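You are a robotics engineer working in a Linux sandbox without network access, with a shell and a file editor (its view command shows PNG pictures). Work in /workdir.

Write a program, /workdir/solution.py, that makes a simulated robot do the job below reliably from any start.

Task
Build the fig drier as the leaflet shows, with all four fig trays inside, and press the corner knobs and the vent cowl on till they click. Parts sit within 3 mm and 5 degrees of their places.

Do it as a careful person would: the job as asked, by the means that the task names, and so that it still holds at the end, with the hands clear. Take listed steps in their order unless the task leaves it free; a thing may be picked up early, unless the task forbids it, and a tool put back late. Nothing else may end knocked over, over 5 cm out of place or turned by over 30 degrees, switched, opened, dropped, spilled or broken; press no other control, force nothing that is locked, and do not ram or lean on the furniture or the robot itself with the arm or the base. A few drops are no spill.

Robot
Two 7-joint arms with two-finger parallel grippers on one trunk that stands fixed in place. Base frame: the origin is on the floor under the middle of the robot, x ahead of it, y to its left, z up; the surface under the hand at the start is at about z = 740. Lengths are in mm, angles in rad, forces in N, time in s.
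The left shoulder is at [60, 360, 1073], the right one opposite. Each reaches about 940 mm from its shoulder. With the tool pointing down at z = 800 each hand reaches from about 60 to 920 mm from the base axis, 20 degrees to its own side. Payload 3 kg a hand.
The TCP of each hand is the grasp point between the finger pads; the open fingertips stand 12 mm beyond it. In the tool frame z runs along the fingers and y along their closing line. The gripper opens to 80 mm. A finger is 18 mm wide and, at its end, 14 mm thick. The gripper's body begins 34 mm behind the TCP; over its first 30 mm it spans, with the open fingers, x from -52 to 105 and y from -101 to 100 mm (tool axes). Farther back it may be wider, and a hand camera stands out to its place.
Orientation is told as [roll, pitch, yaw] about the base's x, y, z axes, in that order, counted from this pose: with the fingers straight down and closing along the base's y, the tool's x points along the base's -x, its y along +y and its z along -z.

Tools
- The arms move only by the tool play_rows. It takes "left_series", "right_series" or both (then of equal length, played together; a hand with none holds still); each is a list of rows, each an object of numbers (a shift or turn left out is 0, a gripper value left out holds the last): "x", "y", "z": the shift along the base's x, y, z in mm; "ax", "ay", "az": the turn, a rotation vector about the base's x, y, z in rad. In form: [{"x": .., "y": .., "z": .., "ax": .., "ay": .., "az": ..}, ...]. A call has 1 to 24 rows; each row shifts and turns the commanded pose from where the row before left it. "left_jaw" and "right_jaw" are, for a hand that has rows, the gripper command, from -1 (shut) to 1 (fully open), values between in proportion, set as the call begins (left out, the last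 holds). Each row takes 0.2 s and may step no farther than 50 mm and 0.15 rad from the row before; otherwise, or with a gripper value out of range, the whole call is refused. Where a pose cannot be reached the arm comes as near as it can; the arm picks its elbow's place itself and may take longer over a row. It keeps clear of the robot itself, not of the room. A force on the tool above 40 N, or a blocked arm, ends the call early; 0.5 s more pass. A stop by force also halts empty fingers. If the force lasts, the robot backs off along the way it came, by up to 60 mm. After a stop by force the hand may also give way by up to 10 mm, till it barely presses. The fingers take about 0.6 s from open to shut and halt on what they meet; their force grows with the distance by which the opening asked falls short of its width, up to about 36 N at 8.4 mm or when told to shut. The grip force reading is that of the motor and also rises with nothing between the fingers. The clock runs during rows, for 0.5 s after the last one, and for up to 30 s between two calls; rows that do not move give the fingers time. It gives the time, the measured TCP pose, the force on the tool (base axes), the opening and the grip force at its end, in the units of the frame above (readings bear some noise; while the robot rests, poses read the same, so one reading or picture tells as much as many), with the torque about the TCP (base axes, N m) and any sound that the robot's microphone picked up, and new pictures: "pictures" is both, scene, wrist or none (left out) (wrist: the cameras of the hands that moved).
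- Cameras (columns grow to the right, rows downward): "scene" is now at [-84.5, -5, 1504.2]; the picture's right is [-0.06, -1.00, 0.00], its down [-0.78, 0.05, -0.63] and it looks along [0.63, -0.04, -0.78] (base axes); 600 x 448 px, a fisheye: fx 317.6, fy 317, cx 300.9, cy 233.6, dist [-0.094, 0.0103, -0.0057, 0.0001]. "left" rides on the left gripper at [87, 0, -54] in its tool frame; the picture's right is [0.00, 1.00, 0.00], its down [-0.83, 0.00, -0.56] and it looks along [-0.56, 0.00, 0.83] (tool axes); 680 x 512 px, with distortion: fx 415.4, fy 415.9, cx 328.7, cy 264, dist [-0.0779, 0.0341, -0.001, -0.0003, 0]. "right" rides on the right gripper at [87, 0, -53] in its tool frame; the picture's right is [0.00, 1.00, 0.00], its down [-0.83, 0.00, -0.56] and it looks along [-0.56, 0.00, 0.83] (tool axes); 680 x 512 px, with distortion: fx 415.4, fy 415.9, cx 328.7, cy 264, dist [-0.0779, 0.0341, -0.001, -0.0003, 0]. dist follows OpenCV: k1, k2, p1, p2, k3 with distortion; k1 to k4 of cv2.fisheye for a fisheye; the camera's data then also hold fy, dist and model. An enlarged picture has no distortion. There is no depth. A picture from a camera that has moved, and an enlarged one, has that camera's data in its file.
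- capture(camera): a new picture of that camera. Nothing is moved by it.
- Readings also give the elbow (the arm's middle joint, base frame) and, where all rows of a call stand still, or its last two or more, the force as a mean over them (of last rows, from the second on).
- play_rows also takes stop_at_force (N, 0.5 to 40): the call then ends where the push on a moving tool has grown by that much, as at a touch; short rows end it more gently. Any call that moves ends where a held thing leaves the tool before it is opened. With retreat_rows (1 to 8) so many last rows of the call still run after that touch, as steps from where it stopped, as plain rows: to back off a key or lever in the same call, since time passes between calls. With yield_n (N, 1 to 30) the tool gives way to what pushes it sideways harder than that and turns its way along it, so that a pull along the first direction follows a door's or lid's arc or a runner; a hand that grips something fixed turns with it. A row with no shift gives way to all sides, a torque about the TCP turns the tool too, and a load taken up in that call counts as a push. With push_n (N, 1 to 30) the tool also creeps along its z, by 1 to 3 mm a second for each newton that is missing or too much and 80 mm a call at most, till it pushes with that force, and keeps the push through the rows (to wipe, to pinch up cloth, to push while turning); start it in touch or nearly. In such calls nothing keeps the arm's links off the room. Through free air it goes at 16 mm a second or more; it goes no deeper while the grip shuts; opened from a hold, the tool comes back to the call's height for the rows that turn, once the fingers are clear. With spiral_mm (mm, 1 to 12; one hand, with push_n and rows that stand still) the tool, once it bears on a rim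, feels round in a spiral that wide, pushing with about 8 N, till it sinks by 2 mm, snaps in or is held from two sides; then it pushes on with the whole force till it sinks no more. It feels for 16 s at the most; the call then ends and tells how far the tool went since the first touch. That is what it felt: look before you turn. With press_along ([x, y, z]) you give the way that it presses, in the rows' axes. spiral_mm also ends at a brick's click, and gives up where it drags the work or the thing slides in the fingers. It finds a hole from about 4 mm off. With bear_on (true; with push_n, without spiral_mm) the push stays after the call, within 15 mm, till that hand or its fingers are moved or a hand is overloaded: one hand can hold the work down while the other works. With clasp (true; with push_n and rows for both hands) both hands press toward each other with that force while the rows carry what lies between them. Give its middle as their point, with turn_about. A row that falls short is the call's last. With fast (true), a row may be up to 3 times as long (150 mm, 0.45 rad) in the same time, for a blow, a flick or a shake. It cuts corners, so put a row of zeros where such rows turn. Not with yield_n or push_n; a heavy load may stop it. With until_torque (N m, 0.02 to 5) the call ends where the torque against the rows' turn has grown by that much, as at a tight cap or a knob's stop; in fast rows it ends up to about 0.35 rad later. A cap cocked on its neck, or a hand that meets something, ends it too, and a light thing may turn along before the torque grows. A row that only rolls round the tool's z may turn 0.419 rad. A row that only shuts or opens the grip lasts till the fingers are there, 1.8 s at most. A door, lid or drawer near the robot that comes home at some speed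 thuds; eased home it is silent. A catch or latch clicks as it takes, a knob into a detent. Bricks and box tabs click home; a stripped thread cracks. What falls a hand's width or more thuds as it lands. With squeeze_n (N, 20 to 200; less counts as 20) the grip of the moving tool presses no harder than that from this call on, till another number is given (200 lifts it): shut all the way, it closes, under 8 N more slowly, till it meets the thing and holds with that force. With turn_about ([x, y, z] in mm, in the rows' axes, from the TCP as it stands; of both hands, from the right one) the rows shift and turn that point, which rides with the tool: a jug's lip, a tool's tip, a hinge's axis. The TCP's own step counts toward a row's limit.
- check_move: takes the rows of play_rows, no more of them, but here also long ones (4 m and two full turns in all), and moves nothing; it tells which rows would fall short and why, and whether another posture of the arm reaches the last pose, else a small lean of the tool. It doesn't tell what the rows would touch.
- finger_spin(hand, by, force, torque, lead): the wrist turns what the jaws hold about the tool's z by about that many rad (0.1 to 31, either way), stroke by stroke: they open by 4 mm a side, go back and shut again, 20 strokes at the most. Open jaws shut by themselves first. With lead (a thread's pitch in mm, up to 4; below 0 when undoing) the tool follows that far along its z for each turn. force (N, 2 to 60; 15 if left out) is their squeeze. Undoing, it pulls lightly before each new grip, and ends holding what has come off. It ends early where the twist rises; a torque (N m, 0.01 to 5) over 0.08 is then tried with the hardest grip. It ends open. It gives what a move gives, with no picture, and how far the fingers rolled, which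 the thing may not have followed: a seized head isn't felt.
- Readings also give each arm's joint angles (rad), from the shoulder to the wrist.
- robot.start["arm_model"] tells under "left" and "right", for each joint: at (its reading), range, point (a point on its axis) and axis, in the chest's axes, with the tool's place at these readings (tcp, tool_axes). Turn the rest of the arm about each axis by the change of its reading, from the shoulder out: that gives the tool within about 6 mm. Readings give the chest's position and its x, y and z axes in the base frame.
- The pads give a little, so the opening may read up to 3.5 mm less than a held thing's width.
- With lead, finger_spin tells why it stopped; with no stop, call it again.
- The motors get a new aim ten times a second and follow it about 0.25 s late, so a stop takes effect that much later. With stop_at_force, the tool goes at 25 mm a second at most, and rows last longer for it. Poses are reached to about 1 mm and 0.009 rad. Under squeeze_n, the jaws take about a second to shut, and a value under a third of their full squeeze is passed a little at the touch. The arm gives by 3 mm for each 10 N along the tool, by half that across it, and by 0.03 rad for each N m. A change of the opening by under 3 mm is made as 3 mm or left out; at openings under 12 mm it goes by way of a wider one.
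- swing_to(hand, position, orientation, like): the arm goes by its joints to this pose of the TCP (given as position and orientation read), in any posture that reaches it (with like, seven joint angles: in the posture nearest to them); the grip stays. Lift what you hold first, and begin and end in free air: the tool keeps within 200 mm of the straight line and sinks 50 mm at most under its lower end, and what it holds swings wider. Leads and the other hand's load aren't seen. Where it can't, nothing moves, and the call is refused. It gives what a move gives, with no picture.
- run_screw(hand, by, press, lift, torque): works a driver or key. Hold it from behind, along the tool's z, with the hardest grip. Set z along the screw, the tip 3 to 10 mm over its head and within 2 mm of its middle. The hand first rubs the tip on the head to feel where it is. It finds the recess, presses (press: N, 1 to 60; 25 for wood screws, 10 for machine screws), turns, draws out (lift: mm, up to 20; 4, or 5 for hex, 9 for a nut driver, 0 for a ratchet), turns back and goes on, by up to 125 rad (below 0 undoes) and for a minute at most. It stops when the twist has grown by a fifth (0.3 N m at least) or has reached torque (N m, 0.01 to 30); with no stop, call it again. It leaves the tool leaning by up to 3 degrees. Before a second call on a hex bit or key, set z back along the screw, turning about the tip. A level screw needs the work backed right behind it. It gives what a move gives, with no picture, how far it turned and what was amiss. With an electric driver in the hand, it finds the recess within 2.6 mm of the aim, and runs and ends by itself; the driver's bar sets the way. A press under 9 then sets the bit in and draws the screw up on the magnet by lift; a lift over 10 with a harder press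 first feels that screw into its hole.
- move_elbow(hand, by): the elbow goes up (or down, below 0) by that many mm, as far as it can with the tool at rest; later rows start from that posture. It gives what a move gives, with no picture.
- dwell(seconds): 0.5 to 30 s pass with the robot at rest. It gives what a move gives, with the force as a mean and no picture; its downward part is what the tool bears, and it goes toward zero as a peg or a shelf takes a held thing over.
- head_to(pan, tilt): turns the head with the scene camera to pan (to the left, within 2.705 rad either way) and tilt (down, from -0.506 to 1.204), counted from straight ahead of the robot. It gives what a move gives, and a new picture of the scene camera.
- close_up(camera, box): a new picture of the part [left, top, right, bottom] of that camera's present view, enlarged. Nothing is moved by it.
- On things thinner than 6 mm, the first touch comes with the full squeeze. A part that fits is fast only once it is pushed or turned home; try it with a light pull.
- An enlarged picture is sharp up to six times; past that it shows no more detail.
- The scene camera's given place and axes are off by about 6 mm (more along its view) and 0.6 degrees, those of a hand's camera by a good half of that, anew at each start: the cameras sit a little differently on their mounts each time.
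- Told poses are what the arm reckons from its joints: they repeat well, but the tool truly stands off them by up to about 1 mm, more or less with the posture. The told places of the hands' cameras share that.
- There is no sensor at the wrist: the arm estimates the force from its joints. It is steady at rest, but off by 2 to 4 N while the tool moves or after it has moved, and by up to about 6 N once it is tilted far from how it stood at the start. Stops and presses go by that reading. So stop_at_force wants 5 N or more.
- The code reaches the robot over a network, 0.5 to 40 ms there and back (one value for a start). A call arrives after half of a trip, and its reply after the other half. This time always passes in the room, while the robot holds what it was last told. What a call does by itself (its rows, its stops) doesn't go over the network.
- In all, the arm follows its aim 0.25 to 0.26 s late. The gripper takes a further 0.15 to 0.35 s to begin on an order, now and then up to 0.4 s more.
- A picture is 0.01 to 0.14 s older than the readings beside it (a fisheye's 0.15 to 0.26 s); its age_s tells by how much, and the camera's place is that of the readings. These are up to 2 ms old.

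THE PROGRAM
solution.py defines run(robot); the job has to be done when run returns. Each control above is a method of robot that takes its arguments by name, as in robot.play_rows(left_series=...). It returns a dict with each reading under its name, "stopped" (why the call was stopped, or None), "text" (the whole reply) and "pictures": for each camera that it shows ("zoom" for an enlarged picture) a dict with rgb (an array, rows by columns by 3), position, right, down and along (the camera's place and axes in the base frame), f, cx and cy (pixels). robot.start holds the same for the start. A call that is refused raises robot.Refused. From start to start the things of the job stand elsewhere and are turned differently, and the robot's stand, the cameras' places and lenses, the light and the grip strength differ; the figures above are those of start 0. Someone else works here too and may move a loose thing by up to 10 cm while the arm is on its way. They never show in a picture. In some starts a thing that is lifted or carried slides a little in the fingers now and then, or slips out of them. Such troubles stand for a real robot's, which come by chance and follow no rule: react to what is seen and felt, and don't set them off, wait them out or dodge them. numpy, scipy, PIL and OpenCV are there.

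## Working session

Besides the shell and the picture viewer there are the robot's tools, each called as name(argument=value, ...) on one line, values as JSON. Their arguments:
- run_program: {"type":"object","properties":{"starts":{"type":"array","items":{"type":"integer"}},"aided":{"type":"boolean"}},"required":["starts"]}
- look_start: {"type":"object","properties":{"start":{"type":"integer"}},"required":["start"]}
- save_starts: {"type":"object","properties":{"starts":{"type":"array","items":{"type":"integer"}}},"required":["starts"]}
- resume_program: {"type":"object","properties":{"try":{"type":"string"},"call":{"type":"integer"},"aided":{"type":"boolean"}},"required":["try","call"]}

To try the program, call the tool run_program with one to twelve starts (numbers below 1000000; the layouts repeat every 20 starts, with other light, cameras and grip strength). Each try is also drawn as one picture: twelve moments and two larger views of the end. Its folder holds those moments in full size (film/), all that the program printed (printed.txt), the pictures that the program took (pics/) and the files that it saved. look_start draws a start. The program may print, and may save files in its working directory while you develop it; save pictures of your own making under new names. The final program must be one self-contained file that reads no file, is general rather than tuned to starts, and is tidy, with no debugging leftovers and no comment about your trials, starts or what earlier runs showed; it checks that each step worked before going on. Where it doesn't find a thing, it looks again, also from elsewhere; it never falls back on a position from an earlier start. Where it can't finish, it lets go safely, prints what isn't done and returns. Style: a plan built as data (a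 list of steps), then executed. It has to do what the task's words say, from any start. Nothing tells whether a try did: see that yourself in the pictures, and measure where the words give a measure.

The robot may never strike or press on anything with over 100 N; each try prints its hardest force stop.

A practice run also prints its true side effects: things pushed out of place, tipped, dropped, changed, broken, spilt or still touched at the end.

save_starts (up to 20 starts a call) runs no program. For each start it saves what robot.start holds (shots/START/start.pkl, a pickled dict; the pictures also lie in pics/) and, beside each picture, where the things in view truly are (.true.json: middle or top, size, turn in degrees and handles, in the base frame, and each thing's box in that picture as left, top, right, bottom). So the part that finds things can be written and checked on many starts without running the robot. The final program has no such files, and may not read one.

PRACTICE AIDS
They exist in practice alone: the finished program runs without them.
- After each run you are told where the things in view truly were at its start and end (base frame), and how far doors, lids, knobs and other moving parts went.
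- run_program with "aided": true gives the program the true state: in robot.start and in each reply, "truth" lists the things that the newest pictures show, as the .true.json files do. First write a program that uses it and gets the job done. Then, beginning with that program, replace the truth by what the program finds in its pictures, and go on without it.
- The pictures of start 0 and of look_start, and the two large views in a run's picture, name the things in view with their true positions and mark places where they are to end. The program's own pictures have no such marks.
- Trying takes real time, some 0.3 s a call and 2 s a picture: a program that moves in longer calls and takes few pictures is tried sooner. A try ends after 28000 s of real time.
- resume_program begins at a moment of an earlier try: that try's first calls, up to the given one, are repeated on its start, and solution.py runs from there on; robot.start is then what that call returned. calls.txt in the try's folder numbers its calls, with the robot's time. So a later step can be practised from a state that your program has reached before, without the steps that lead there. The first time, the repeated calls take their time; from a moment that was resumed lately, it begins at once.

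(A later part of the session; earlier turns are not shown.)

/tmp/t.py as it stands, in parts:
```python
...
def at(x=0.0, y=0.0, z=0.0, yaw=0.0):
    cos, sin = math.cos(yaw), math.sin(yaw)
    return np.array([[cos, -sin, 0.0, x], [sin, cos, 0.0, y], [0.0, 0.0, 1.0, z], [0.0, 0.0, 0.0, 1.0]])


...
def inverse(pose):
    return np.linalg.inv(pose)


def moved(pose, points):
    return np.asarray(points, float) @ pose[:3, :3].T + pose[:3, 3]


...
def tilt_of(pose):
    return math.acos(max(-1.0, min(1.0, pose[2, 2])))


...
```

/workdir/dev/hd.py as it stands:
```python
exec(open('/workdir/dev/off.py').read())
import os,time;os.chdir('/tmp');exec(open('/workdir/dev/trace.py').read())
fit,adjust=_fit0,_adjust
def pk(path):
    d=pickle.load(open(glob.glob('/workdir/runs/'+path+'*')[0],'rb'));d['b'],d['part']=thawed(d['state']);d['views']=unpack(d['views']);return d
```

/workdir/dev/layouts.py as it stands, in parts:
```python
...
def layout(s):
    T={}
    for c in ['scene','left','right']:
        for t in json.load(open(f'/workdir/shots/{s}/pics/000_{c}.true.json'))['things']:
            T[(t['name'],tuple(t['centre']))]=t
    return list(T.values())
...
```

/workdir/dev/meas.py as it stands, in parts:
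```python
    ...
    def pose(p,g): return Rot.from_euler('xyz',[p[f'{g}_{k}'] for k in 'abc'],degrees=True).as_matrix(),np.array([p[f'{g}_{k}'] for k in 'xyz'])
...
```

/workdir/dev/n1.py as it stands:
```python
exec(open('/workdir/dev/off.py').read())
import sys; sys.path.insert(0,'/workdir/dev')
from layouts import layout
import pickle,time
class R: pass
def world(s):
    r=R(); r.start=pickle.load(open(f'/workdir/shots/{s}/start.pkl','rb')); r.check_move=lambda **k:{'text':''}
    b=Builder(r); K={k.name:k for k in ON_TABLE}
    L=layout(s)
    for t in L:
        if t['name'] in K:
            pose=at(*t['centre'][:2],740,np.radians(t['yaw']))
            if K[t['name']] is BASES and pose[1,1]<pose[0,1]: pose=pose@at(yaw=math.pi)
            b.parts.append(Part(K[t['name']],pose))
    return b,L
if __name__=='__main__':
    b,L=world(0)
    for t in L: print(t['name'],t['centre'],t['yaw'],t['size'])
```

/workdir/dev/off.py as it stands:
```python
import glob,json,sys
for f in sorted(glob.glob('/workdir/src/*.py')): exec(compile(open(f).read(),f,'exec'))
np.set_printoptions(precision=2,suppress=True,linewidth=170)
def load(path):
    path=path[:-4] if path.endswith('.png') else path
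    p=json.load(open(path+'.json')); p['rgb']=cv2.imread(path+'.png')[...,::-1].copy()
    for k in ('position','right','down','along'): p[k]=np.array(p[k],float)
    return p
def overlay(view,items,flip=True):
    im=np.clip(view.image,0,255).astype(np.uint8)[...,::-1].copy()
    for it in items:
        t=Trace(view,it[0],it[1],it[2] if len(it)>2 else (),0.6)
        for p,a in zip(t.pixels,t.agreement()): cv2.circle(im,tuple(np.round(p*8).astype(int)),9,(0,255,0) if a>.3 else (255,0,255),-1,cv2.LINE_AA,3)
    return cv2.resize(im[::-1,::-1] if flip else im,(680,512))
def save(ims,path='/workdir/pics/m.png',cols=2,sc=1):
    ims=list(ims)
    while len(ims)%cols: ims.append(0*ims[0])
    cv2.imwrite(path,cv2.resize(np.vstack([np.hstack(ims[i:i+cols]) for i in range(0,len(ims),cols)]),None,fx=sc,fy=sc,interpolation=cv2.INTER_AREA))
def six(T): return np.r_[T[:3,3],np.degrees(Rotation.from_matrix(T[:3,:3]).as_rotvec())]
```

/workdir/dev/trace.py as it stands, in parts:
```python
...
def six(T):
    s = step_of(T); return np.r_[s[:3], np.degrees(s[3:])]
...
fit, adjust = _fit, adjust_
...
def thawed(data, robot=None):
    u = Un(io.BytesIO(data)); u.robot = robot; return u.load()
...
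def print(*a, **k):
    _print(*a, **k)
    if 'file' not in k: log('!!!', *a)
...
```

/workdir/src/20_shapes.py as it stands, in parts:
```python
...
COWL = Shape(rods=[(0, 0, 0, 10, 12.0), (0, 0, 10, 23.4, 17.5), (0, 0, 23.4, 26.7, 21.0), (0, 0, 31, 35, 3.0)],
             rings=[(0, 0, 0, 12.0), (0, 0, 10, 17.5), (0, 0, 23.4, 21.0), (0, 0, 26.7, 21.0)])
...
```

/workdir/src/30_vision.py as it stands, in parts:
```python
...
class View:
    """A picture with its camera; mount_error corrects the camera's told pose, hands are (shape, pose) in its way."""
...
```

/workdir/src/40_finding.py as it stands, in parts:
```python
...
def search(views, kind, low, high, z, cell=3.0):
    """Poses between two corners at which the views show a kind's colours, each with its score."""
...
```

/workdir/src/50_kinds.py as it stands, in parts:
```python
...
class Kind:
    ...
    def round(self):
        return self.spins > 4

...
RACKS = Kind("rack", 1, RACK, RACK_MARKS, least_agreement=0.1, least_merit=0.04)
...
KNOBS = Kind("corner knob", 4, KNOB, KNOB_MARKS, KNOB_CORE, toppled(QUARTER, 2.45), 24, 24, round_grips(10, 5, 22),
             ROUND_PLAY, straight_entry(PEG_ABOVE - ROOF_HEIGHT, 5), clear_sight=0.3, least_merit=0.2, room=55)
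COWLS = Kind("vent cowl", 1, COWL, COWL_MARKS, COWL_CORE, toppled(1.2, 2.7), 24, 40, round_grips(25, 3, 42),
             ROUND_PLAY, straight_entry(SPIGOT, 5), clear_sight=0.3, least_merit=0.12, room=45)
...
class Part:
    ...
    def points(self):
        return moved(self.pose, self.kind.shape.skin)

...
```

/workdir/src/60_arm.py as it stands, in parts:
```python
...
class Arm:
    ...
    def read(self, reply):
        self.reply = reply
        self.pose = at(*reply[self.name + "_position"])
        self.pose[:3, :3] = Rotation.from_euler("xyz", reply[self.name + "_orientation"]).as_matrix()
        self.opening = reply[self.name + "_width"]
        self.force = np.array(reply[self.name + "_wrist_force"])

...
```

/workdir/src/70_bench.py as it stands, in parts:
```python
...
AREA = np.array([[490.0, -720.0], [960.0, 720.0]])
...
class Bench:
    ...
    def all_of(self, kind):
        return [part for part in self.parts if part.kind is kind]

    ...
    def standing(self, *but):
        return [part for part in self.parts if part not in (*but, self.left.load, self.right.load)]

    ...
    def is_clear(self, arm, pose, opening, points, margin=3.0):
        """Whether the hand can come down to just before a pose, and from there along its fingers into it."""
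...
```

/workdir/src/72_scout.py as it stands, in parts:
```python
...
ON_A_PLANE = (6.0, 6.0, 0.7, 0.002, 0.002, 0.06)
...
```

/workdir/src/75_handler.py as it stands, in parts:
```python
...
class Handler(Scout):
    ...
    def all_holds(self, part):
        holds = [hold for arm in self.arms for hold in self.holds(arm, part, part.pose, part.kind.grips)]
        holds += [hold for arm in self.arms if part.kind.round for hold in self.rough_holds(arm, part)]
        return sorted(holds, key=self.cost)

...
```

View /workdir/pics/m.png

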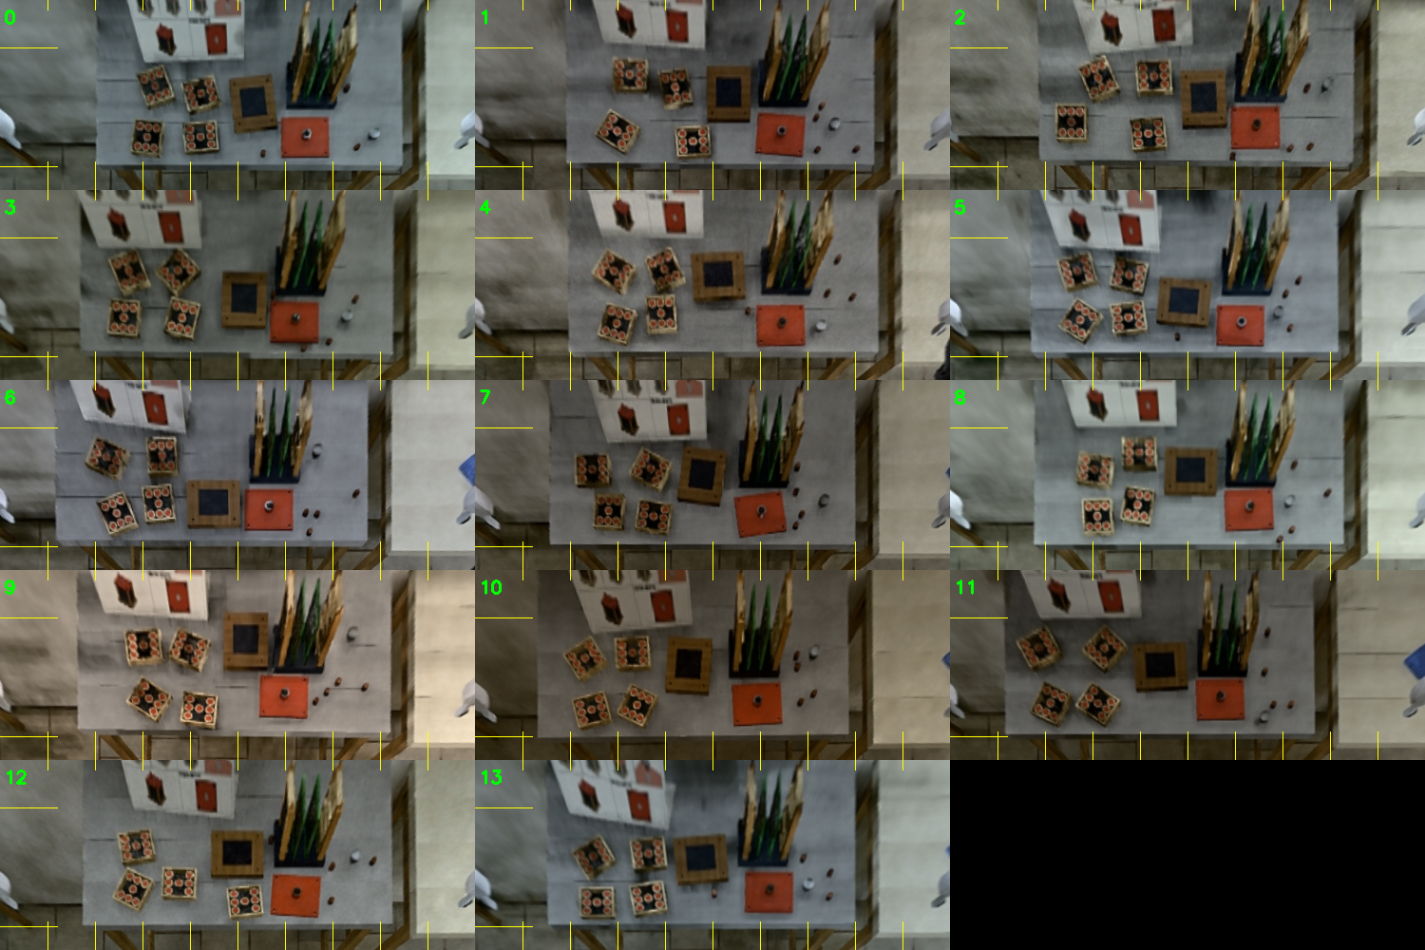

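```bash
cd /workdir && cat > /tmp/a.py <<'EOF'
exec(open('/workdir/dev/hd.py').read())
class R: 
    def check_move(s,**k): return {'text':''}
b,n,c=thawed(open('/workdir/runs/033_start12/state18.pkl','rb').read(),R())
for p in b.parts: print(p.kind.name,six(p.pose)[[0,1,2,5]],p.holder and p.holder.kind.name)
k=[p for p in b.all_of(KNOBS) if not p.holder][0]
rack=b.all_of(RACKS)[0]
print(moved(inverse(rack.pose),k.pose[:3,3]))
H=b.all_holds(k); print(len(H))
from collections import Counter
C=Counter()
for h in H:
    why=tuple(p.kind.name for p in b.standing(k) if not b.is_clear(h.arm,h.hand,h.grip.opening,p.points(),3.0))
    C[(h.arm.name,h.grip.rough is not None,round(tilt_of(h.hand),1),tuple(sorted(set(why))))]+=1
for k_,v in sorted(C.items()): print(k_,v)
EOF
python3 /tmp/a.py; grep -n "true" runs/033_start12/log.txt | grep "part " | tail -17 | cut -c1-150
```

```text
drier roof [649.39  -0.61 900.76 -93.51] drier base
drier base [650.09   0.11 741.06  86.49] None
rack [ 838.16 -254.65  735.2    89.73] None
side frame [644.87 -83.81 758.66  86.49] drier base
side frame [655.15  83.87 759.46 -93.51] drier base
fly screen [716.98  -4.08 759.34 176.49] drier base
fly screen [583.04   4.13 758.79 176.49] drier base
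fig tray [649.52  -0.48 871.06  86.49] drier base
fig tray [649.8   -0.19 807.06  86.49] drier base
fig tray [649.66  -0.33 839.06  86.49] drier base
fig tray [649.94  -0.04 775.06  86.49] drier base
corner knob [576.34 -80.33 908.08  26.49] drier base
corner knob [586.62  87.35 908.88  41.07] drier base
corner knob [722.36  79.03 909.44  26.21] drier base
corner knob [ 856.   -141.97  739.54  171.18] None
vent cowl [ 959.34   42.01  739.67 -177.64] None
[112.75 -17.35   4.58]
145
('right', False, 0.3, ('drier roof', 'fly screen', 'rack', 'side frame')) 1
('right', False, 0.3, ('drier roof', 'rack')) 1
('right', False, 0.3, ('drier roof', 'rack', 'side frame')) 1
('right', False, 0.3, ('rack',)) 8
('right', False, 0.4, ('drier roof', 'fig tray', 'fly screen', 'rack', 'side frame')) 2
('right', False, 0.4, ('drier roof', 'fly screen', 'rack', 'side frame')) 1
('right', False, 0.4, ('drier roof', 'rack')) 3
('right', False, 0.4, ('drier roof', 'rack', 'side frame')) 3
('right', False, 0.4, ('rack',)) 3
('right', False, 0.6, ('corner knob', 'drier base', 'drier roof', 'fig tray', 'fly screen', 'rack', 'side frame', 'vent cowl')) 9
('right', False, 0.6, ('drier roof', 'fig tray', 'fly screen', 'rack', 'side frame')) 2
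('right', False, 0.6, ('drier roof', 'fly screen', 'rack', 'side frame')) 2
('right', False, 0.8, ('corner knob', 'drier base', 'drier roof', 'fig tray', 'fly screen', 'rack', 'side frame', 'vent cowl')) 9
('right', False, 0.8, ('corner knob', 'drier roof', 'fig tray', 'fly screen', 'rack', 'side frame')) 1
('right', False, 0.8, ('drier roof', 'fig tray', 'fly screen', 'rack', 'side frame')) 3
('right', False, 0.9, ('corner knob', 'drier base', 'drier roof', 'fig tray', 'fly screen', 'rack', 'side frame', 'vent cowl')) 12
('right', True, 0.2, ('drier roof', 'rack')) 3
('right', True, 0.2, ('rack',)) 25
('right', True, 0.3, ('drier roof', 'rack')) 1
('right', True, 0.3, ('drier roof', 'rack', 'side frame')) 8
('right', True, 0.3, ('rack',)) 19
('right', True, 0.4, ('drier roof', 'fly screen', 'rack', 'side frame')) 6
('right', True, 0.4, ('drier roof', 'rack')) 1
('right', True, 0.4, ('drier roof', 'rack', 'side frame')) 7
('right', True, 0.4, ('rack',)) 14
18:6    part corner knob [ 851.9  -139.71  739.93  171.31] true [742.0, -394.0] z740.0 yaw171.0 tilt0
19:6    part vent cowl [ 767.47 -478.59  740.08  150.46] true [772.0, -484.0] z740.0 yaw130.0 tilt0
68:40    part drier roof [ 626.91 -242.08  738.85   85.86] true [625.0, -243.0] z740.0 yaw-94.0 tilt0
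69:40    part drier base [793.82  -0.6  738.66  89.31] true [792.0, -1.0] z740.0 yaw-91.0 tilt0
71:40    part side frame [ 839.41 -341.5   758.35   89.79] true [835.0, -334.0] z748.0 yaw-90.0 tilt0
72:40    part side frame [ 840.01 -180.5   758.35  -90.21] true [835.0, -186.0] z748.0 yaw90.0 tilt0
73:40    part fly screen [ 839.63 -281.    741.35   89.79] true [835.0, -280.0] z745.0 yaw0.0 tilt0
74:40    part fly screen [ 839.82 -231.    741.35   89.79] true [835.0, -230.0] z745.0 yaw0.0 tilt0
75:40    part fig tray [595.84 -30.54 739.47  95.84] true [594.0, -31.0] z740.0 yaw-84.0 tilt0
76:40    part fig tray [649.19 430.11 738.72 153.07] true [646.0, 429.0] z740.0 yaw153.0 tilt0
77:40    part fig tray [827.48 415.13 738.99  99.12] true [825.0, 415.0] z740.0 yaw99.0 tilt0
78:40    part fig tray [673.92 240.52 738.56  86.65] true [671.0, 240.0] z740.0 yaw-93.0 tilt0
79:40    part corner knob [ 763.79 -562.74  739.58  146.09] true [764.0, -563.0] z740.0 yaw121.0 tilt0
80:40    part corner knob [ 601.99 -388.19  739.55  150.06] true [601.0, -389.0] z740.0 yaw172.0 tilt0
81:40    part corner knob [ 742.78 -393.65  739.55  154.18] true [742.0, -394.0] z740.0 yaw171.0 tilt0
82:40    part corner knob [ 856.   -141.97  739.54  171.18] true [742.0, -394.0] z740.0 yaw171.0 tilt0
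83:40    part vent cowl [ 959.34   42.01  739.67 -177.64] true [772.0, -484.0] z740.0 yaw130.0 tilt0
```

View /workdir/runs/033_start12/film.png

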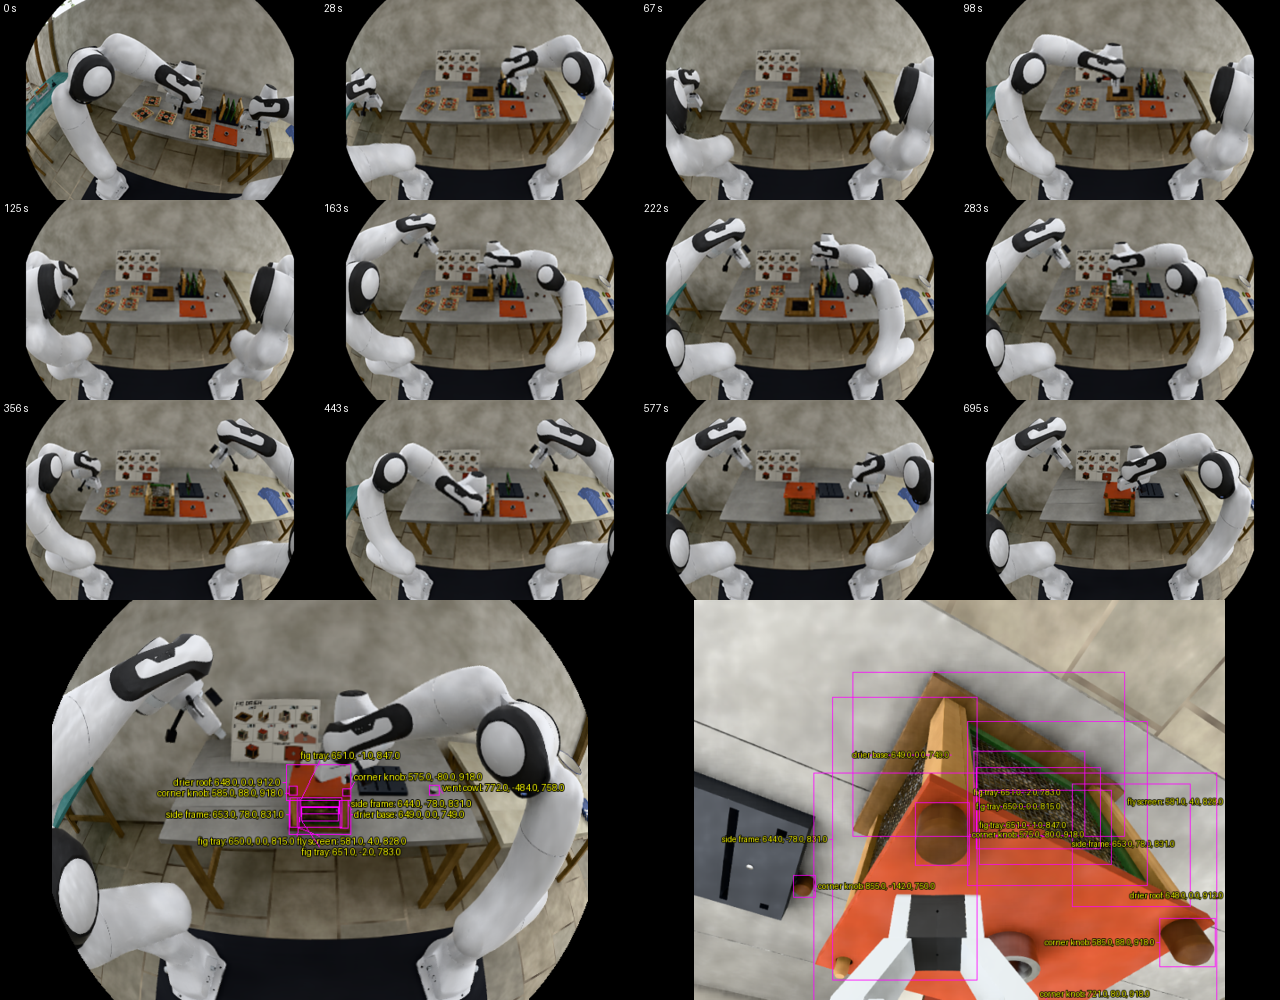

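```bash
cd /workdir && cat dev/layouts.py; python3 - <<'EOF'
import json,glob,collections
C=collections.Counter()
for f in glob.glob('/workdir/shots/*/pics/*.true.json'):
    d=json.load(open(f)); L=d if isinstance(d,list) else d.get('things',d)
    for t in L: C[t['name']]+=1
print(C)
EOF
cat src/40_finding.py | sed -n 1,125p
```

```text
import json,numpy as np,cv2
def layout(s):
    T={}
    for c in ['scene','left','right']:
        for t in json.load(open(f'/workdir/shots/{s}/pics/000_{c}.true.json'))['things']:
            T[(t['name'],tuple(t['centre']))]=t
    return list(T.values())
if __name__=='__main__':
    k=0.27
    tiles=[]
    for s in range(20):
        im=np.full((170,360,3),255,np.uint8)
        P=lambda x,y:(int((680-y)*k),int((1050-x)*k))
        for sy in (360,-360): cv2.circle(im,P(60,sy),int(800*k),(200,200,255),1)
        for t in layout(s):
            a=np.radians(t['yaw']);R=np.array([[np.cos(a),-np.sin(a)],[np.sin(a),np.cos(a)]])
            c=np.array([[1,1],[1,-1],[-1,-1],[-1,1]])*np.array(t['size'][:2])/2@R.T+t['centre'][:2]
            col={'drier base':(0,80,160),'drier roof':(0,0,255),'fig tray':(0,160,200),'fly screen':(0,160,0)}.get(t['name'],(0,0,0))
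            cv2.polylines(im,[np.array([P(*p) for p in c])],True,col,1)
        cv2.putText(im,str(s),(3,14),0,0.5,(0,0,0),1);cv2.rectangle(im,(0,0),(359,169),(128,128,128))
        tiles.append(im)
    cv2.imwrite('/workdir/pics/m.png',np.vstack([np.hstack(tiles[i:i+4]) for i in range(0,20,4)]))
Counter({'fig tray': 240, 'corner knob': 231, 'side frame': 120, 'fly screen': 120, 'drier base': 60, 'drier roof': 60, 'vent cowl': 60})
# ---------------------------------------------------------------- finding parts by their colours


def ramp(value, low, high):
    return np.clip((value - low) / (high - low), 0, 1).astype(np.float32)


def chroma(image, floor):
    """Red over green, green over blue and the brightness, as logarithms."""
    logs = np.log(image + floor)
    return np.dstack([logs[..., 0] - logs[..., 1], logs[..., 1] - logs[..., 2], logs[..., 1]])


def tones(image):
    """For each pixel, how much it has each of the parts' colours, judged against the table's grey."""
    sample = image[::4, ::4].reshape(-1, 3)
    sample = sample[sample[:, 1] > 0.37 * np.percentile(sample[:, 1], 95)]
    casts, grey = chroma(sample, 6.0)[0, :, :2], np.full(3, 150.0)
    for width in (0.3, 0.15, 0.1):
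        near = (np.abs(casts - chroma(grey, 6.0)[0, 0, :2]) < width).all(1)
        if near.sum() > 50:
            grey = np.median(sample[near], 0)
    red, yellow, light = np.moveaxis(chroma(image / grey, 0.08), 2, 0)
    warm = ramp(red + 0.25 * yellow, 0.1, 0.22) * ramp(red, 0.02, 0.1) * ramp(light, -1.8, -1.3)
    maps = {"red": ramp(red, 0.33, 0.48), "warm": warm, "green": ramp(-red, 0.1, 0.22),
            "wood": warm * ramp(-red, -0.6, -0.45), "brown": ramp(red, 0.12, 0.22) * ramp(-light, 0.05, 0.25),
            "dark": ramp(-light, 0.2, 0.7) * (1 - warm), "light": ramp(light, -0.4, -0.1) * (1 - warm),
            "table": ramp(light, -0.6, -0.3) * ramp(-light, -0.32, -0.18) * (1 - warm)}
    maps["metal"] = (1 - maps["table"]) * (1 - warm)
    return {**maps, **{"not " + name: 1 - value for name, value in maps.items()}}


def spread_out(z, *points):
    return [(x, y, z) for point in points for x, y in set(both(*point))]


# Colours that a part shows, and where. The first entry holds however the part is turned.
# Round parts have their x toward the camera.
BASE_MARKS = [("dark", circle(36, 18, 6)), ("wood", spread_out(18, (70, 0), (0, 62), (100, 0), (0, 82))),
              ("dark", spread_out(18, (54, 46))), ("wood", spread_out(18, (102, 50), (60, 84), (102, 84))),
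              ("not wood", spread_out(18, (56, 25), (25, 48)))]
ROOF_MARKS = [("red", circle(55, 8, 6)), ("red", spread_out(8, (94, 77), (94, 30), (40, 77))),
              ("not red", circle(15, 24, 6)), ("not red", spread_out(8, (114, 50), (60, 97)))]
TRAY_MARKS = [("red", circle(6, 15, 4)), ("red", spread_out(15, (42, 0), (42, 34))),
              ("not red", spread_out(15, (0, 34), (21, 17), (21, 40))),
              ("red", spread_out(15, (36, 34), (48, 34), (42, 28), (42, 40))),
              ("wood", spread_out(18, (66.5, 0), (66.5, 40), (0, 57), (40, 57)))]
RACK_MARKS = [("not light", circle(12, 100, 4)), ("green", spread_out(144, (25, 0))),
              ("green", spread_out(144, (25, 40), (25, 72))), ("wood", spread_out(163, (80, 0), (80, 40), (80, 74))),
              ("green", [point for z in (40, 80, 120) for point in spread_out(z, (25, 75))]),
              ("not light", spread_out(18, (100, 84), (50, 84), (0, 84)))]
KNOB_MARKS = [("brown", [(0, 0, 10)]), ("brown", [(0, 7, 10), (0, -7, 10), (8, 0, 6), (-3, 0, 17)]),
              ("not warm", [(0, 18, 10), (0, -18, 10), (22, 0, 0), (-20, 0, 20)]),
              ("not warm", [(14, 15, 2), (14, -15, 2), (-14, 15, 18), (-14, -15, 18)]),
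              ("table", circle(34, 8))]
COWL_MARKS = [("dark", [(17, y, 15) for y in (-8, -4, 0, 4, 8)]), ("light", circle(12, 30, 6)),
              ("table", [(0, 32, 10), (0, -32, 10), (30, 0, 0), (20, 24, 0), (20, -24, 0), (-32, 0, 26)]),
              ("not dark", [(17, y, 15) for y in (-34, -28, 28, 34)]), ("not warm", circle(26, 12))]
LEAST_LIKENESS = 0.15


def likeness(views, marks, spots):
    """How well the views show these marks at each spot (x, y, z, yaw); unseen marks count half."""
    score = np.ones(len(spots))
    for tone, points in marks:
        alive = np.flatnonzero(score > 0.1)
        x, y, z = np.array(points, float).T
        cos, sin = np.cos(spots[alive, 3:]), np.sin(spots[alive, 3:])
        places = spots[alive, None, :3] + np.dstack([cos * x - sin * y, sin * x + cos * y, z + 0 * cos])
        total, seen = np.full(places.shape[:2], 0.005), np.full(places.shape[:2], 0.01)
        for view in views:
            pixels = view.pixels(places)
            inside = view.inside(pixels)
            total[inside] += view.tones[tone][tuple(pixels[inside].round().astype(int).T[::-1])]
            seen += inside
        score[alive] *= (total / seen).mean(1)
    return score * (score > 0.1)


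def search(views, kind, low, high, z, cell=3.0):
    """Poses between two corners at which the views show a kind's colours, each with its score."""
    x, y = (grid.ravel() for grid in np.mgrid[low[0]:high[0]:cell, low[1]:high[1]:cell])
    eye = views[0].pose[:3, 3]
    spots = np.c_[x, y, z + 0 * x, np.arctan2(eye[1] - y, eye[0] - x)]
    spots = spots[np.any([view.inside(view.pixels(spots[:, :3])) for view in views], axis=0)]
    spots = spots[likeness(views, kind.marks[:1], spots) > 0.4]
    if not kind.round:
        spots = np.c_[np.repeat(spots[:, :3], 36, 0), np.tile(turns(36) / 2, len(spots))]
    score = np.concatenate([likeness(views, kind.marks, some) for some in np.array_split(spots, 1 + len(spots) // 50000)])
    found = []
    while len(found) < 12 and score.max(initial=0) > LEAST_LIKENESS:
        best = spots[score.argmax()]
        offsets = np.c_[spots[:, :3] - best[:3], wrapped(spots[:, 3] - best[3], math.pi)]
        distance = np.linalg.norm(offsets[:, :2], axis=1)
        weight = np.maximum(score - 0.8 * score.max(), 0) * (distance < 15) * (np.abs(offsets[:, 3]) < 0.3)
        found.append((at(*(best + weight @ offsets / weight.sum())), float(score.max())))
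        score = score * (distance > kind.spacing)
    return found


# ---------------------------------------------------------------- finding a fallen part, however it lies

CELL = 4.0


def line(start, end, count):
    return list(np.linspace(start, end, count))


def ball(radius, z):
    ways = np.array([way for way in itertools.product((-1, 0, 1), repeat=3) if any(way)])
    return list(radius * ways / np.linalg.norm(ways, axis=1, keepdims=True) + (0, 0, z))


# Colours that fill a part's body, and where.
FRAME_CORE = [("wood", line((2, 68, -8), (2, 68, 152), 12) + line((2, -68, -8), (2, -68, 152), 12)
               + line((0, -48, 135), (0, 48, 135), 7)
               + [point for top in RUNNER_TOPS for point in line((9, -44, top - 2), (9, 44, top - 2), 5)]),
              ("not wood", [(2, y, z) for y in (100, -100) for z in (20, 70, 120)] + [(2, 0, -15), (2, 0, 160)])]
SCREEN_CORE = [("green", [point for y in (70.5, -70.5) for point in line((0, y, 6), (0, y, 134), 10)]
                + [point for z in (6.5, 133.5) for point in line((0, -57, z), (0, 57, z), 9)])]
TRAY_CORE = [("wood", spread_out(10, (66.5, 0), (66.5, 28), (66.5, 57), (0, 57), (22, 57), (44, 57))),
             ("red", [(x, y, 13) for x, y in FIGS])]
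KNOB_CORE = [("brown", ball(6, 10)), ("not brown", ball(24, 10))]
COWL_CORE = [("metal", ball(9, 19)), ("not metal", ball(36, 19))]
```

```bash
cd /workdir && ls runs/033_start12/pics | grep zoom.png | sed -n 1,30p | tr '\n' ' '; cat > /tmp/a.py <<'EOF'
exec(open('/workdir/dev/off.py').read())
fs=sorted(glob.glob('/workdir/runs/033_start12/pics/0[34]*_zoom.png'))
ims=[]
for f in fs:
    v=View(load(f))
    if v.told[2,3]>1400:
        ims.append(overlay(v,[(COWL,at(959,42,740)),(COWL,at(772,-484,740))],False)); print(f)
save(ims,cols=2)
EOF
python3 /tmp/a.py
```

```text
005_zoom.png 006_zoom.png 007_zoom.png 010_zoom.png 012_zoom.png 015_zoom.png 017_zoom.png 020_zoom.png 022_zoom.png 024_zoom.png 028_zoom.png 030_zoom.png 033_zoom.png 035_zoom.png 038_zoom.png 040_zoom.png 042_zoom.png 046_zoom.png 047_zoom.png 048_zoom.png 051_zoom.png 055_zoom.png 060_zoom.png 071_zoom.png 081_zoom.png 085_zoom.png 090_zoom.png 098_zoom.png 099_zoom.png 104_zoom.png /workdir/runs/033_start12/pics/046_zoom.png
/workdir/runs/033_start12/pics/047_zoom.png
/workdir/runs/033_start12/pics/048_zoom.png
```

View /workdir/pics/m.png

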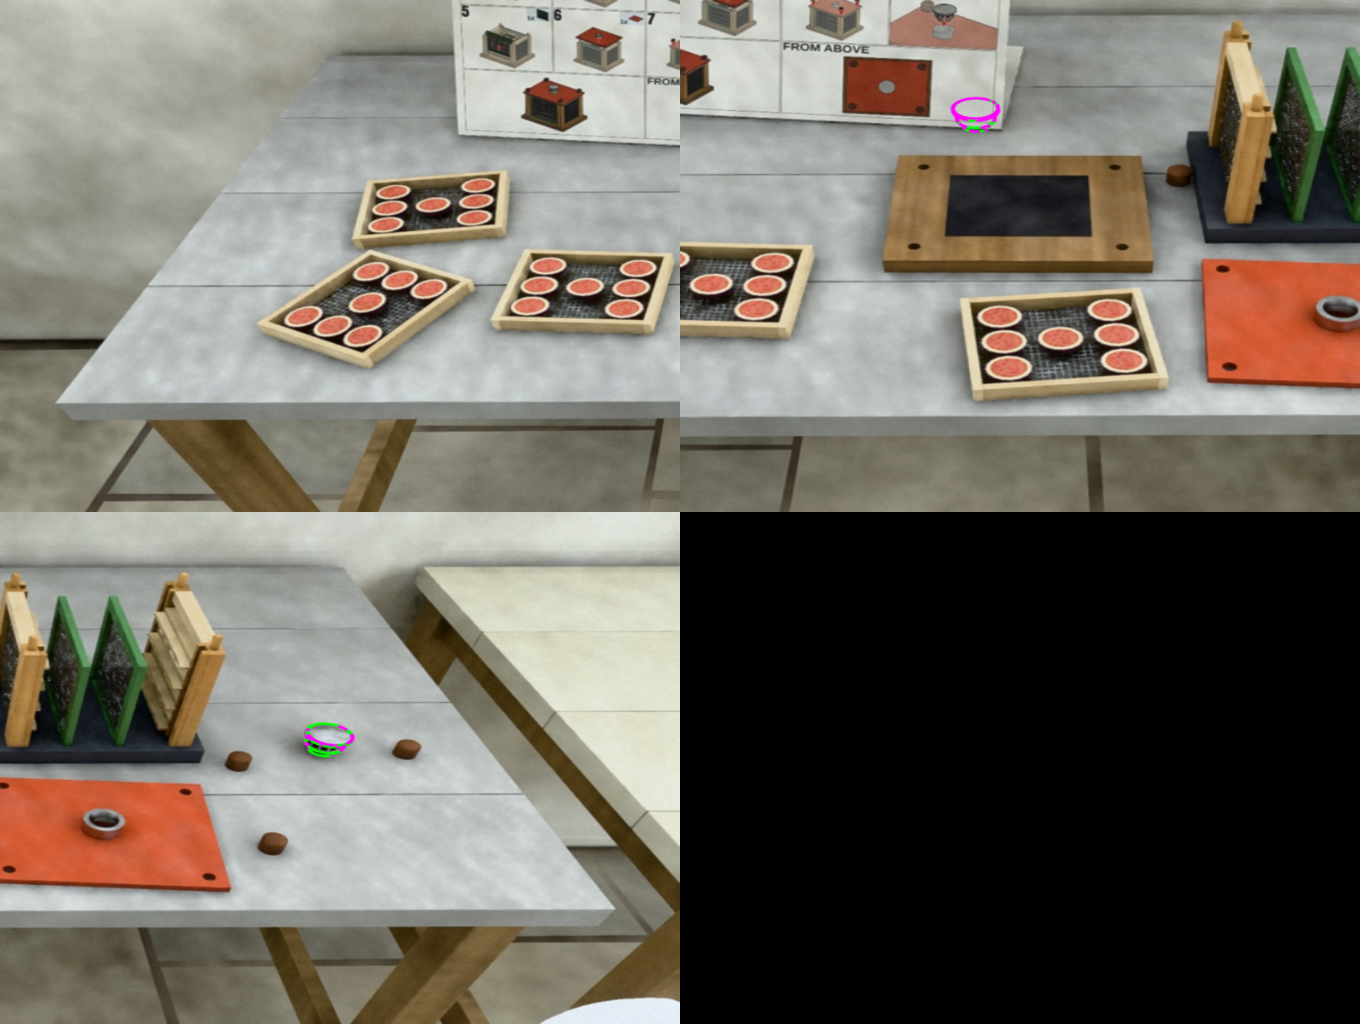

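```bash
cd /workdir && cat > dev/cw.py <<'EOF'
# cowl / knob candidates in all saved head views
exec(open('/workdir/dev/n1.py').read().split("\nif __name__")[0])
import os,re
def sets():
    for d in sorted(glob.glob('/workdir/runs/*_start*')):
        fs=[f for f in sorted(glob.glob(d+'/pics/0*_zoom.json')) if json.load(open(f))['position'][2]>1400]
        if len(fs)>=3: yield d,int(d.split('start')[1]),[View(load(f[:-5])) for f in fs[:3]]
if __name__=='__main__':
  seen=set()
  for d,s,V in sets():
    if s in seen: continue
    seen.add(s)
    L=layout(s%20); t=[t for t in L if t['name']=='vent cowl'][0]['centre'][:2]
    out=[]
    for guess,alike in search(V,COWLS,AREA[0],AREA[1],740.):
        pose,q=fit(V,COWL,guess,ON_A_PLANE); out.append((round(alike*q,2),round(alike,2),round(q,2),tuple(pose[:2,3].round().astype(int).tolist()),'TRUE' if np.linalg.norm(pose[:2,3]-t)<35 else ''))
    print(s,sorted(out)[::-1][:3],flush=True)
EOF
python3 dev/cw.py
```

```text
0 [(0.6, 0.92, 0.65, (609, -551), 'TRUE'), (0.25, 0.54, 0.45, (600, 602), ''), (0.2, 0.49, 0.4, (496, 396), '')]
1 [(0.37, 0.98, 0.38, (651, -496), 'TRUE'), (0.21, 0.63, 0.34, (606, 626), ''), (0.13, 0.44, 0.3, (680, 644), '')]
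10 [(0.34, 0.91, 0.37, (819, -416), 'TRUE'), (0.18, 0.51, 0.36, (958, 241), ''), (0.17, 0.57, 0.3, (936, 475), '')]
12 [(0.42, 0.98, 0.43, (769, -480), 'TRUE'), (0.16, 0.68, 0.23, (951, 63), ''), (0.08, 0.4, 0.21, (599, -658), '')]
17 [(0.43, 0.98, 0.44, (647, -301), 'TRUE'), (0.22, 0.68, 0.33, (955, 307), ''), (0.22, 0.59, 0.37, (946, 142), '')]
9 [(0.35, 0.97, 0.36, (892, -462), 'TRUE'), (0.12, 0.42, 0.29, (669, -373), ''), (0.11, 0.41, 0.26, (622, 679), '')]
2 [(0.4, 0.98, 0.41, (807, -565), 'TRUE'), (0.19, 0.67, 0.28, (620, 644), ''), (0.15, 0.51, 0.29, (620, 708), '')]
3 [(0.45, 0.98, 0.46, (642, -441), 'TRUE'), (0.2, 0.56, 0.36, (954, 197), ''), (0.17, 0.52, 0.32, (953, 321), '')]
4 [(0.33, 0.98, 0.33, (603, -435), 'TRUE'), (0.19, 0.59, 0.32, (605, 616), ''), (0.13, 0.43, 0.3, (605, 654), '')]
5 [(0.35, 0.98, 0.36, (658, -372), 'TRUE'), (0.27, 0.93, 0.29, (603, 666), ''), (0.21, 0.78, 0.27, (951, 517), '')]
6 [(0.39, 0.88, 0.45, (867, -324), 'TRUE'), (0.15, 0.46, 0.32, (552, -299), ''), (0.14, 0.52, 0.28, (623, -333), '')]
7 [(0.39, 0.98, 0.4, (665, -453), 'TRUE'), (0.17, 0.62, 0.28, (939, 287), ''), (0.15, 0.57, 0.25, (939, 236), '')]
8 [(0.37, 0.98, 0.38, (660, -413), 'TRUE'), (0.26, 0.88, 0.3, (597, 656), ''), (0.17, 0.65, 0.26, (596, 693), '')]
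11 [(0.39, 0.93, 0.42, (557, -313), 'TRUE'), (0.13, 0.59, 0.22, (624, -427), ''), (0.13, 0.55, 0.23, (919, -324), '')]
13 [(0.39, 0.94, 0.41, (650, -389), 'TRUE'), (0.23, 0.73, 0.31, (601, 701), ''), (0.16, 0.77, 0.21, (901, 200), '')]
14 [(0.34, 0.88, 0.39, (817, -374), 'TRUE'), (0.2, 0.68, 0.29, (906, 437), ''), (0.16, 0.59, 0.27, (931, 320), '')]
15 [(0.31, 0.98, 0.32, (645, -430), 'TRUE'), (0.2, 0.82, 0.25, (959, 499), ''), (0.1, 0.49, 0.2, (497, 356), '')]
16 [(0.45, 0.98, 0.46, (751, -340), 'TRUE'), (0.25, 0.79, 0.31, (951, 544), ''), (0.11, 0.44, 0.25, (958, 496), '')]
```

```bash
cd /workdir && cat > /tmp/a.py <<'EOF'
exec(open('/workdir/dev/hd.py').read())
exec(open('/workdir/dev/layouts.py').read().split("if __name")[0])
import os
for d in sorted(glob.glob('/workdir/runs/0[23]*_start*')):
    if not os.path.exists(d+'/state04.pkl'): continue
    fs=[f for f in sorted(glob.glob(d+'/pics/0*_zoom.json')) if json.load(open(f))['position'][2]>1400]
    if len(fs)<6: continue
    try: b,n,c=thawed(open(d+'/state04.pkl','rb').read())
    except Exception as e: continue
    s=int(d.split('start')[1]); V=[View(load(f[:-5]),b.head_error) for f in fs[3:6]]
    t=[t for t in layout(s%20) if t['name']=='vent cowl'][0]['centre'][:2]
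    out=[]
    for guess,alike in search(V,COWLS,AREA[0],AREA[1],b.table_z):
        pose,q=fit(V,COWL,guess,ON_A_PLANE); out.append((round(alike*q,2),round(alike,2),round(q,2),tuple(pose[:2,3].round().astype(int).tolist()),'TRUE' if np.linalg.norm(pose[:2,3]-t)<35 else ''))
    print(d[-11:],'%.1f'%b.table_z,sorted(out)[::-1][:3],flush=True)
EOF
python3 /tmp/a.py; sed -n 75,194p src/30_vision.py
```

```text
022_start10 739.9 [(0.35, 0.89, 0.39, (823, -398), 'TRUE'), (0.16, 0.57, 0.27, (959, 307), ''), (0.15, 0.56, 0.26, (948, 451), '')]
022_start11 740.5 [(0.39, 0.91, 0.43, (558, -323), 'TRUE'), (0.13, 0.63, 0.21, (924, -336), ''), (0.12, 0.52, 0.22, (625, -365), '')]
022_start12 739.9 [(0.36, 0.98, 0.37, (768, -481), 'TRUE'), (0.25, 0.72, 0.35, (954, 32), ''), (0.2, 0.6, 0.34, (963, 72), '')]
022_start13 739.1 [(0.39, 0.96, 0.41, (646, -385), 'TRUE'), (0.16, 0.61, 0.27, (905, 204), ''), (0.13, 0.61, 0.21, (947, 454), '')]
/022_start2 739.6 [(0.4, 0.98, 0.41, (796, -571), 'TRUE'), (0.21, 0.71, 0.3, (601, 630), ''), (0.19, 0.62, 0.31, (942, 373), '')]
/022_start9 739.9 [(0.45, 0.9, 0.5, (881, -464), 'TRUE'), (0.14, 0.36, 0.39, (608, 278), ''), (0.12, 0.53, 0.23, (603, 663), '')]
026_start13 739.6 [(0.39, 0.98, 0.4, (643, -385), 'TRUE'), (0.23, 0.59, 0.38, (914, 205), ''), (0.15, 0.62, 0.25, (949, 451), '')]
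028_start10 741.0 [(0.36, 0.89, 0.4, (825, -398), 'TRUE'), (0.16, 0.45, 0.36, (959, 359), ''), (0.12, 0.51, 0.24, (959, 310), '')]
028_start12 739.3 [(0.35, 0.98, 0.36, (769, -480), 'TRUE'), (0.3, 0.85, 0.35, (953, 32), ''), (0.13, 0.42, 0.32, (960, 72), '')]
028_start14 740.0 [(0.38, 0.87, 0.43, (837, -381), 'TRUE'), (0.23, 0.73, 0.32, (949, 445), ''), (0.12, 0.45, 0.27, (955, 391), '')]
/028_start2 739.6 [(0.42, 0.98, 0.43, (796, -571), 'TRUE'), (0.23, 0.7, 0.33, (600, 615), ''), (0.22, 0.56, 0.39, (942, 372), '')]
/028_start9 740.2 [(0.47, 0.96, 0.49, (883, -465), 'TRUE'), (0.1, 0.42, 0.23, (690, -525), ''), (0.09, 0.44, 0.2, (668, -379), '')]
033_start10 739.8 [(0.33, 0.92, 0.35, (821, -397), 'TRUE'), (0.25, 0.61, 0.41, (963, 323), ''), (0.17, 0.5, 0.34, (952, 491), '')]
033_start12 739.6 [(0.33, 0.97, 0.34, (771, -480), 'TRUE'), (0.33, 0.83, 0.4, (959, 42), ''), (0.11, 0.43, 0.25, (602, 667), '')]
033_start15 740.6 [(0.32, 0.98, 0.32, (653, -423), 'TRUE'), (0.13, 0.32, 0.41, (834, 355), ''), (0.1, 0.5, 0.19, (705, -492), '')]
033_start16 740.1 [(0.47, 0.98, 0.49, (752, -338), 'TRUE'), (0.17, 0.78, 0.22, (956, 554), ''), (0.14, 0.4, 0.34, (965, 513), '')]
/033_start9 740.4 [(0.41, 0.92, 0.45, (883, -466), 'TRUE'), (0.17, 0.57, 0.31, (685, -533), ''), (0.16, 0.46, 0.35, (607, 279), '')]
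        return cv2.remap(self.root, pixels[..., 0], pixels[..., 1], cv2.INTER_LINEAR, borderMode=cv2.BORDER_REPLICATE)


class Trace:
    """The edges of a shape in a view, each matched to the picture's nearest clear edge."""

    def __init__(self, view, shape, pose, blockers, reach):
        points, ways = shape.edges(moved(inverse(pose), view.pose[:3, 3]))
        keep = view.inside(view.pixels(points, pose)) & (view.depth(blockers, moved(pose, points), 0.5 * reach) >= 1)
        points, ways = points[keep], ways[keep]
        self.view, self.points = view, points
        self.pixels = view.pixels(points, pose)
        along = view.pixels(points + 0.01 * ways, pose) - self.pixels
        along /= np.linalg.norm(along, axis=1, keepdims=True) + 1e-12
        self.across = np.c_[-along[:, 1], along[:, 0]]
        self.scale = view.focal[0] / np.maximum(moved(inverse(view.pose) @ pose, points)[:, 2], 1.0)
        self.reach = np.maximum(2.0, reach * self.scale)
        self.offset, self.strength = self.match(along) if len(points) else (np.zeros(0), np.zeros(0))

    def match(self, along):
        steps = np.arange(-2 * math.ceil(self.reach.max()) - 4, 2 * math.ceil(self.reach.max()) + 5) / 2
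        line = self.pixels[:, None] + steps[None, :, None] * self.across[:, None]
        profile = sum(self.view.sample(line + side * along[:, None]) for side in (-2, 0, 2)) / 3
        slope = np.linalg.norm(profile[:, 4:] - profile[:, :-4], axis=2)
        left, middle, right = slope[:, :-2], slope[:, 1:-1], slope[:, 2:]
        steps = steps[3:-3]
        share = steps / self.reach[:, None]
        merit = middle * (middle >= left) * (middle >= right) * (np.abs(share) <= 1) * np.exp(-share ** 2)
        best = (np.arange(len(merit)), merit.argmax(1))
        bend = np.minimum(left[best] - 2 * middle[best] + right[best], -1e-6)
        offset = steps[best[1]] + 0.25 * np.clip((left[best] - right[best]) / bend, -2, 2)
        return offset, np.minimum(middle[best] * (merit[best] > 0), 1.0)

    def shift(self, pose):
        """How far each edge point moves across its edge when the shape takes this pose."""
        return ((self.view.pixels(self.points, pose) - self.pixels) * self.across).sum(1)

    def agreement(self):
        """For each edge point, how clearly the picture has an edge just there (0 to 1)."""
        return self.strength * (np.abs(self.offset) < np.maximum(0.8, 0.3 * self.scale))


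COARSE = (4.0, 3.0, 2.0, 1.5, 1.0, 0.6, 0.6)
FINE = (1.5, 1.0, 0.6, 0.6)


def agreement_of(traces):
    """The share of the traces' edges that the pictures bear out."""
    values = np.concatenate([trace.agreement() for trace in traces])
    return float(values.mean()) if len(values) >= 8 else 0.0


def adjust(sights, place, spread, reaches=COARSE, start=None):
    """Finds the unknowns for which the shapes' edges lie on those in the pictures.

    sights: (view, shape, blockers) each; place(unknowns) gives a pose for each sight; spread is how
    far from zero each unknown is expected. Returns the unknowns and a trace for each sight.
    """
    spread = np.asarray(spread, float)
    unknowns = np.zeros(len(spread)) if start is None else np.array(start, float)
    for reach in reaches:
        traces = [Trace(view, shape, pose, blockers, reach)
                  for (view, shape, blockers), pose in zip(sights, place(unknowns))]
        offset, strength, scale, window = (np.concatenate([getattr(trace, name) for trace in traces])
                                           for name in ("offset", "strength", "scale", "reach"))
        slopes = np.column_stack([
            np.concatenate([trace.shift(pose) for trace, pose in zip(traces, place(unknowns + step))]) / 1e-3
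            for step in 1e-3 * np.diag(spread)])
        trust = strength ** 2 / (1.0 + (0.25 * scale) ** 2)
        change = np.zeros(len(spread))
        for tolerance in (1.0, 1.0, 0.6, 0.6, 0.4, 0.4, 0.4):
            weight = trust / (1 + ((offset - slopes @ change) / (tolerance * window)) ** 2) ** 2
            change = np.linalg.solve(slopes.T @ (slopes * weight[:, None]) + np.eye(len(spread)),
                                     slopes.T @ (weight * offset) - unknowns / spread)
        unknowns = unknowns + change * spread
    return unknowns, traces


def best_of(*fits):
    return max(fits, key=lambda result: result[1])


def fit(views, shape, guess, spread, blockers=(), reaches=COARSE, starts=(None,)):
    """The pose of a shape near a guess, and its agreement; spread is along and about its own axes."""
    sights = [(view, shape, blockers) for view in views]
    found = [adjust(sights, lambda step: [guess @ motion(step)] * len(views), spread, reaches, start)
             for start in starts]
    return best_of(*((guess @ motion(step), agreement_of(traces)) for step, traces in found))


def scan(views, shape, guess, spread, blockers=(), count=4000):
    """Like fit, for a guess that may be far off: tries many poses against blurred edges and improves the best."""
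    random, middle = np.random.default_rng(0), shape.bounds.mean(0)
    pivot, samples = guess @ at(*middle), []
    for trace in (Trace(view, shape, guess, blockers, 1.0) for view in views):
        some = random.permutation(len(trace.points))[:300 if len(views) < 3 else 120]
        ways = np.round(np.arctan2(*trace.across[some].T[::-1]) * 8 / math.pi).astype(int) % 8
        samples += [(trace.view, trace.points[some] - middle, ways, trace.scale.mean())] if len(some) else []

    def merits(steps, blur):
        total = np.zeros(len(steps))
        for view, points, ways, scale in samples:
            places = points @ Rotation.from_rotvec(-steps[:, 3:]).as_matrix() + steps[:, None, :3]
            pixels = np.clip(view.pixels(places, pivot) + 1, 0, view.size - 1).astype(int) // 2
            total += view.edges(blur * scale)[ways, pixels[..., 1], pixels[..., 0]].sum(1)
        return total

    steps = spread * random.normal(size=(count, 6))
    for blur, most in ((3.0, 400), (2.0, 100), (1.0, 20)):
        scores = np.concatenate([merits(some, blur) for some in np.array_split(steps, 1 + len(steps) // 2000)])
        steps, scores = steps[np.argsort(-scores)[:most]], -np.sort(-scores)[:most]
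        stride = np.minimum(spread, 0.7 * blur * np.repeat((1.0, 1 / (shape.bounds[1] - middle).max()), 3))
        for _ in range(12):
            trials = steps + stride * random.normal(size=steps.shape)
            gains = np.maximum(merits(trials, blur) - scores, 0)
            steps, scores = np.where(gains[:, None] > 0, trials, steps), scores + gains
    found = pivot @ motion(steps[scores.argmax()]) @ at(*-middle)
    return fit(views, shape, found, np.minimum(spread, (3, 3, 3, 0.1, 0.1, 0.1)), blockers, COARSE[2:])
```

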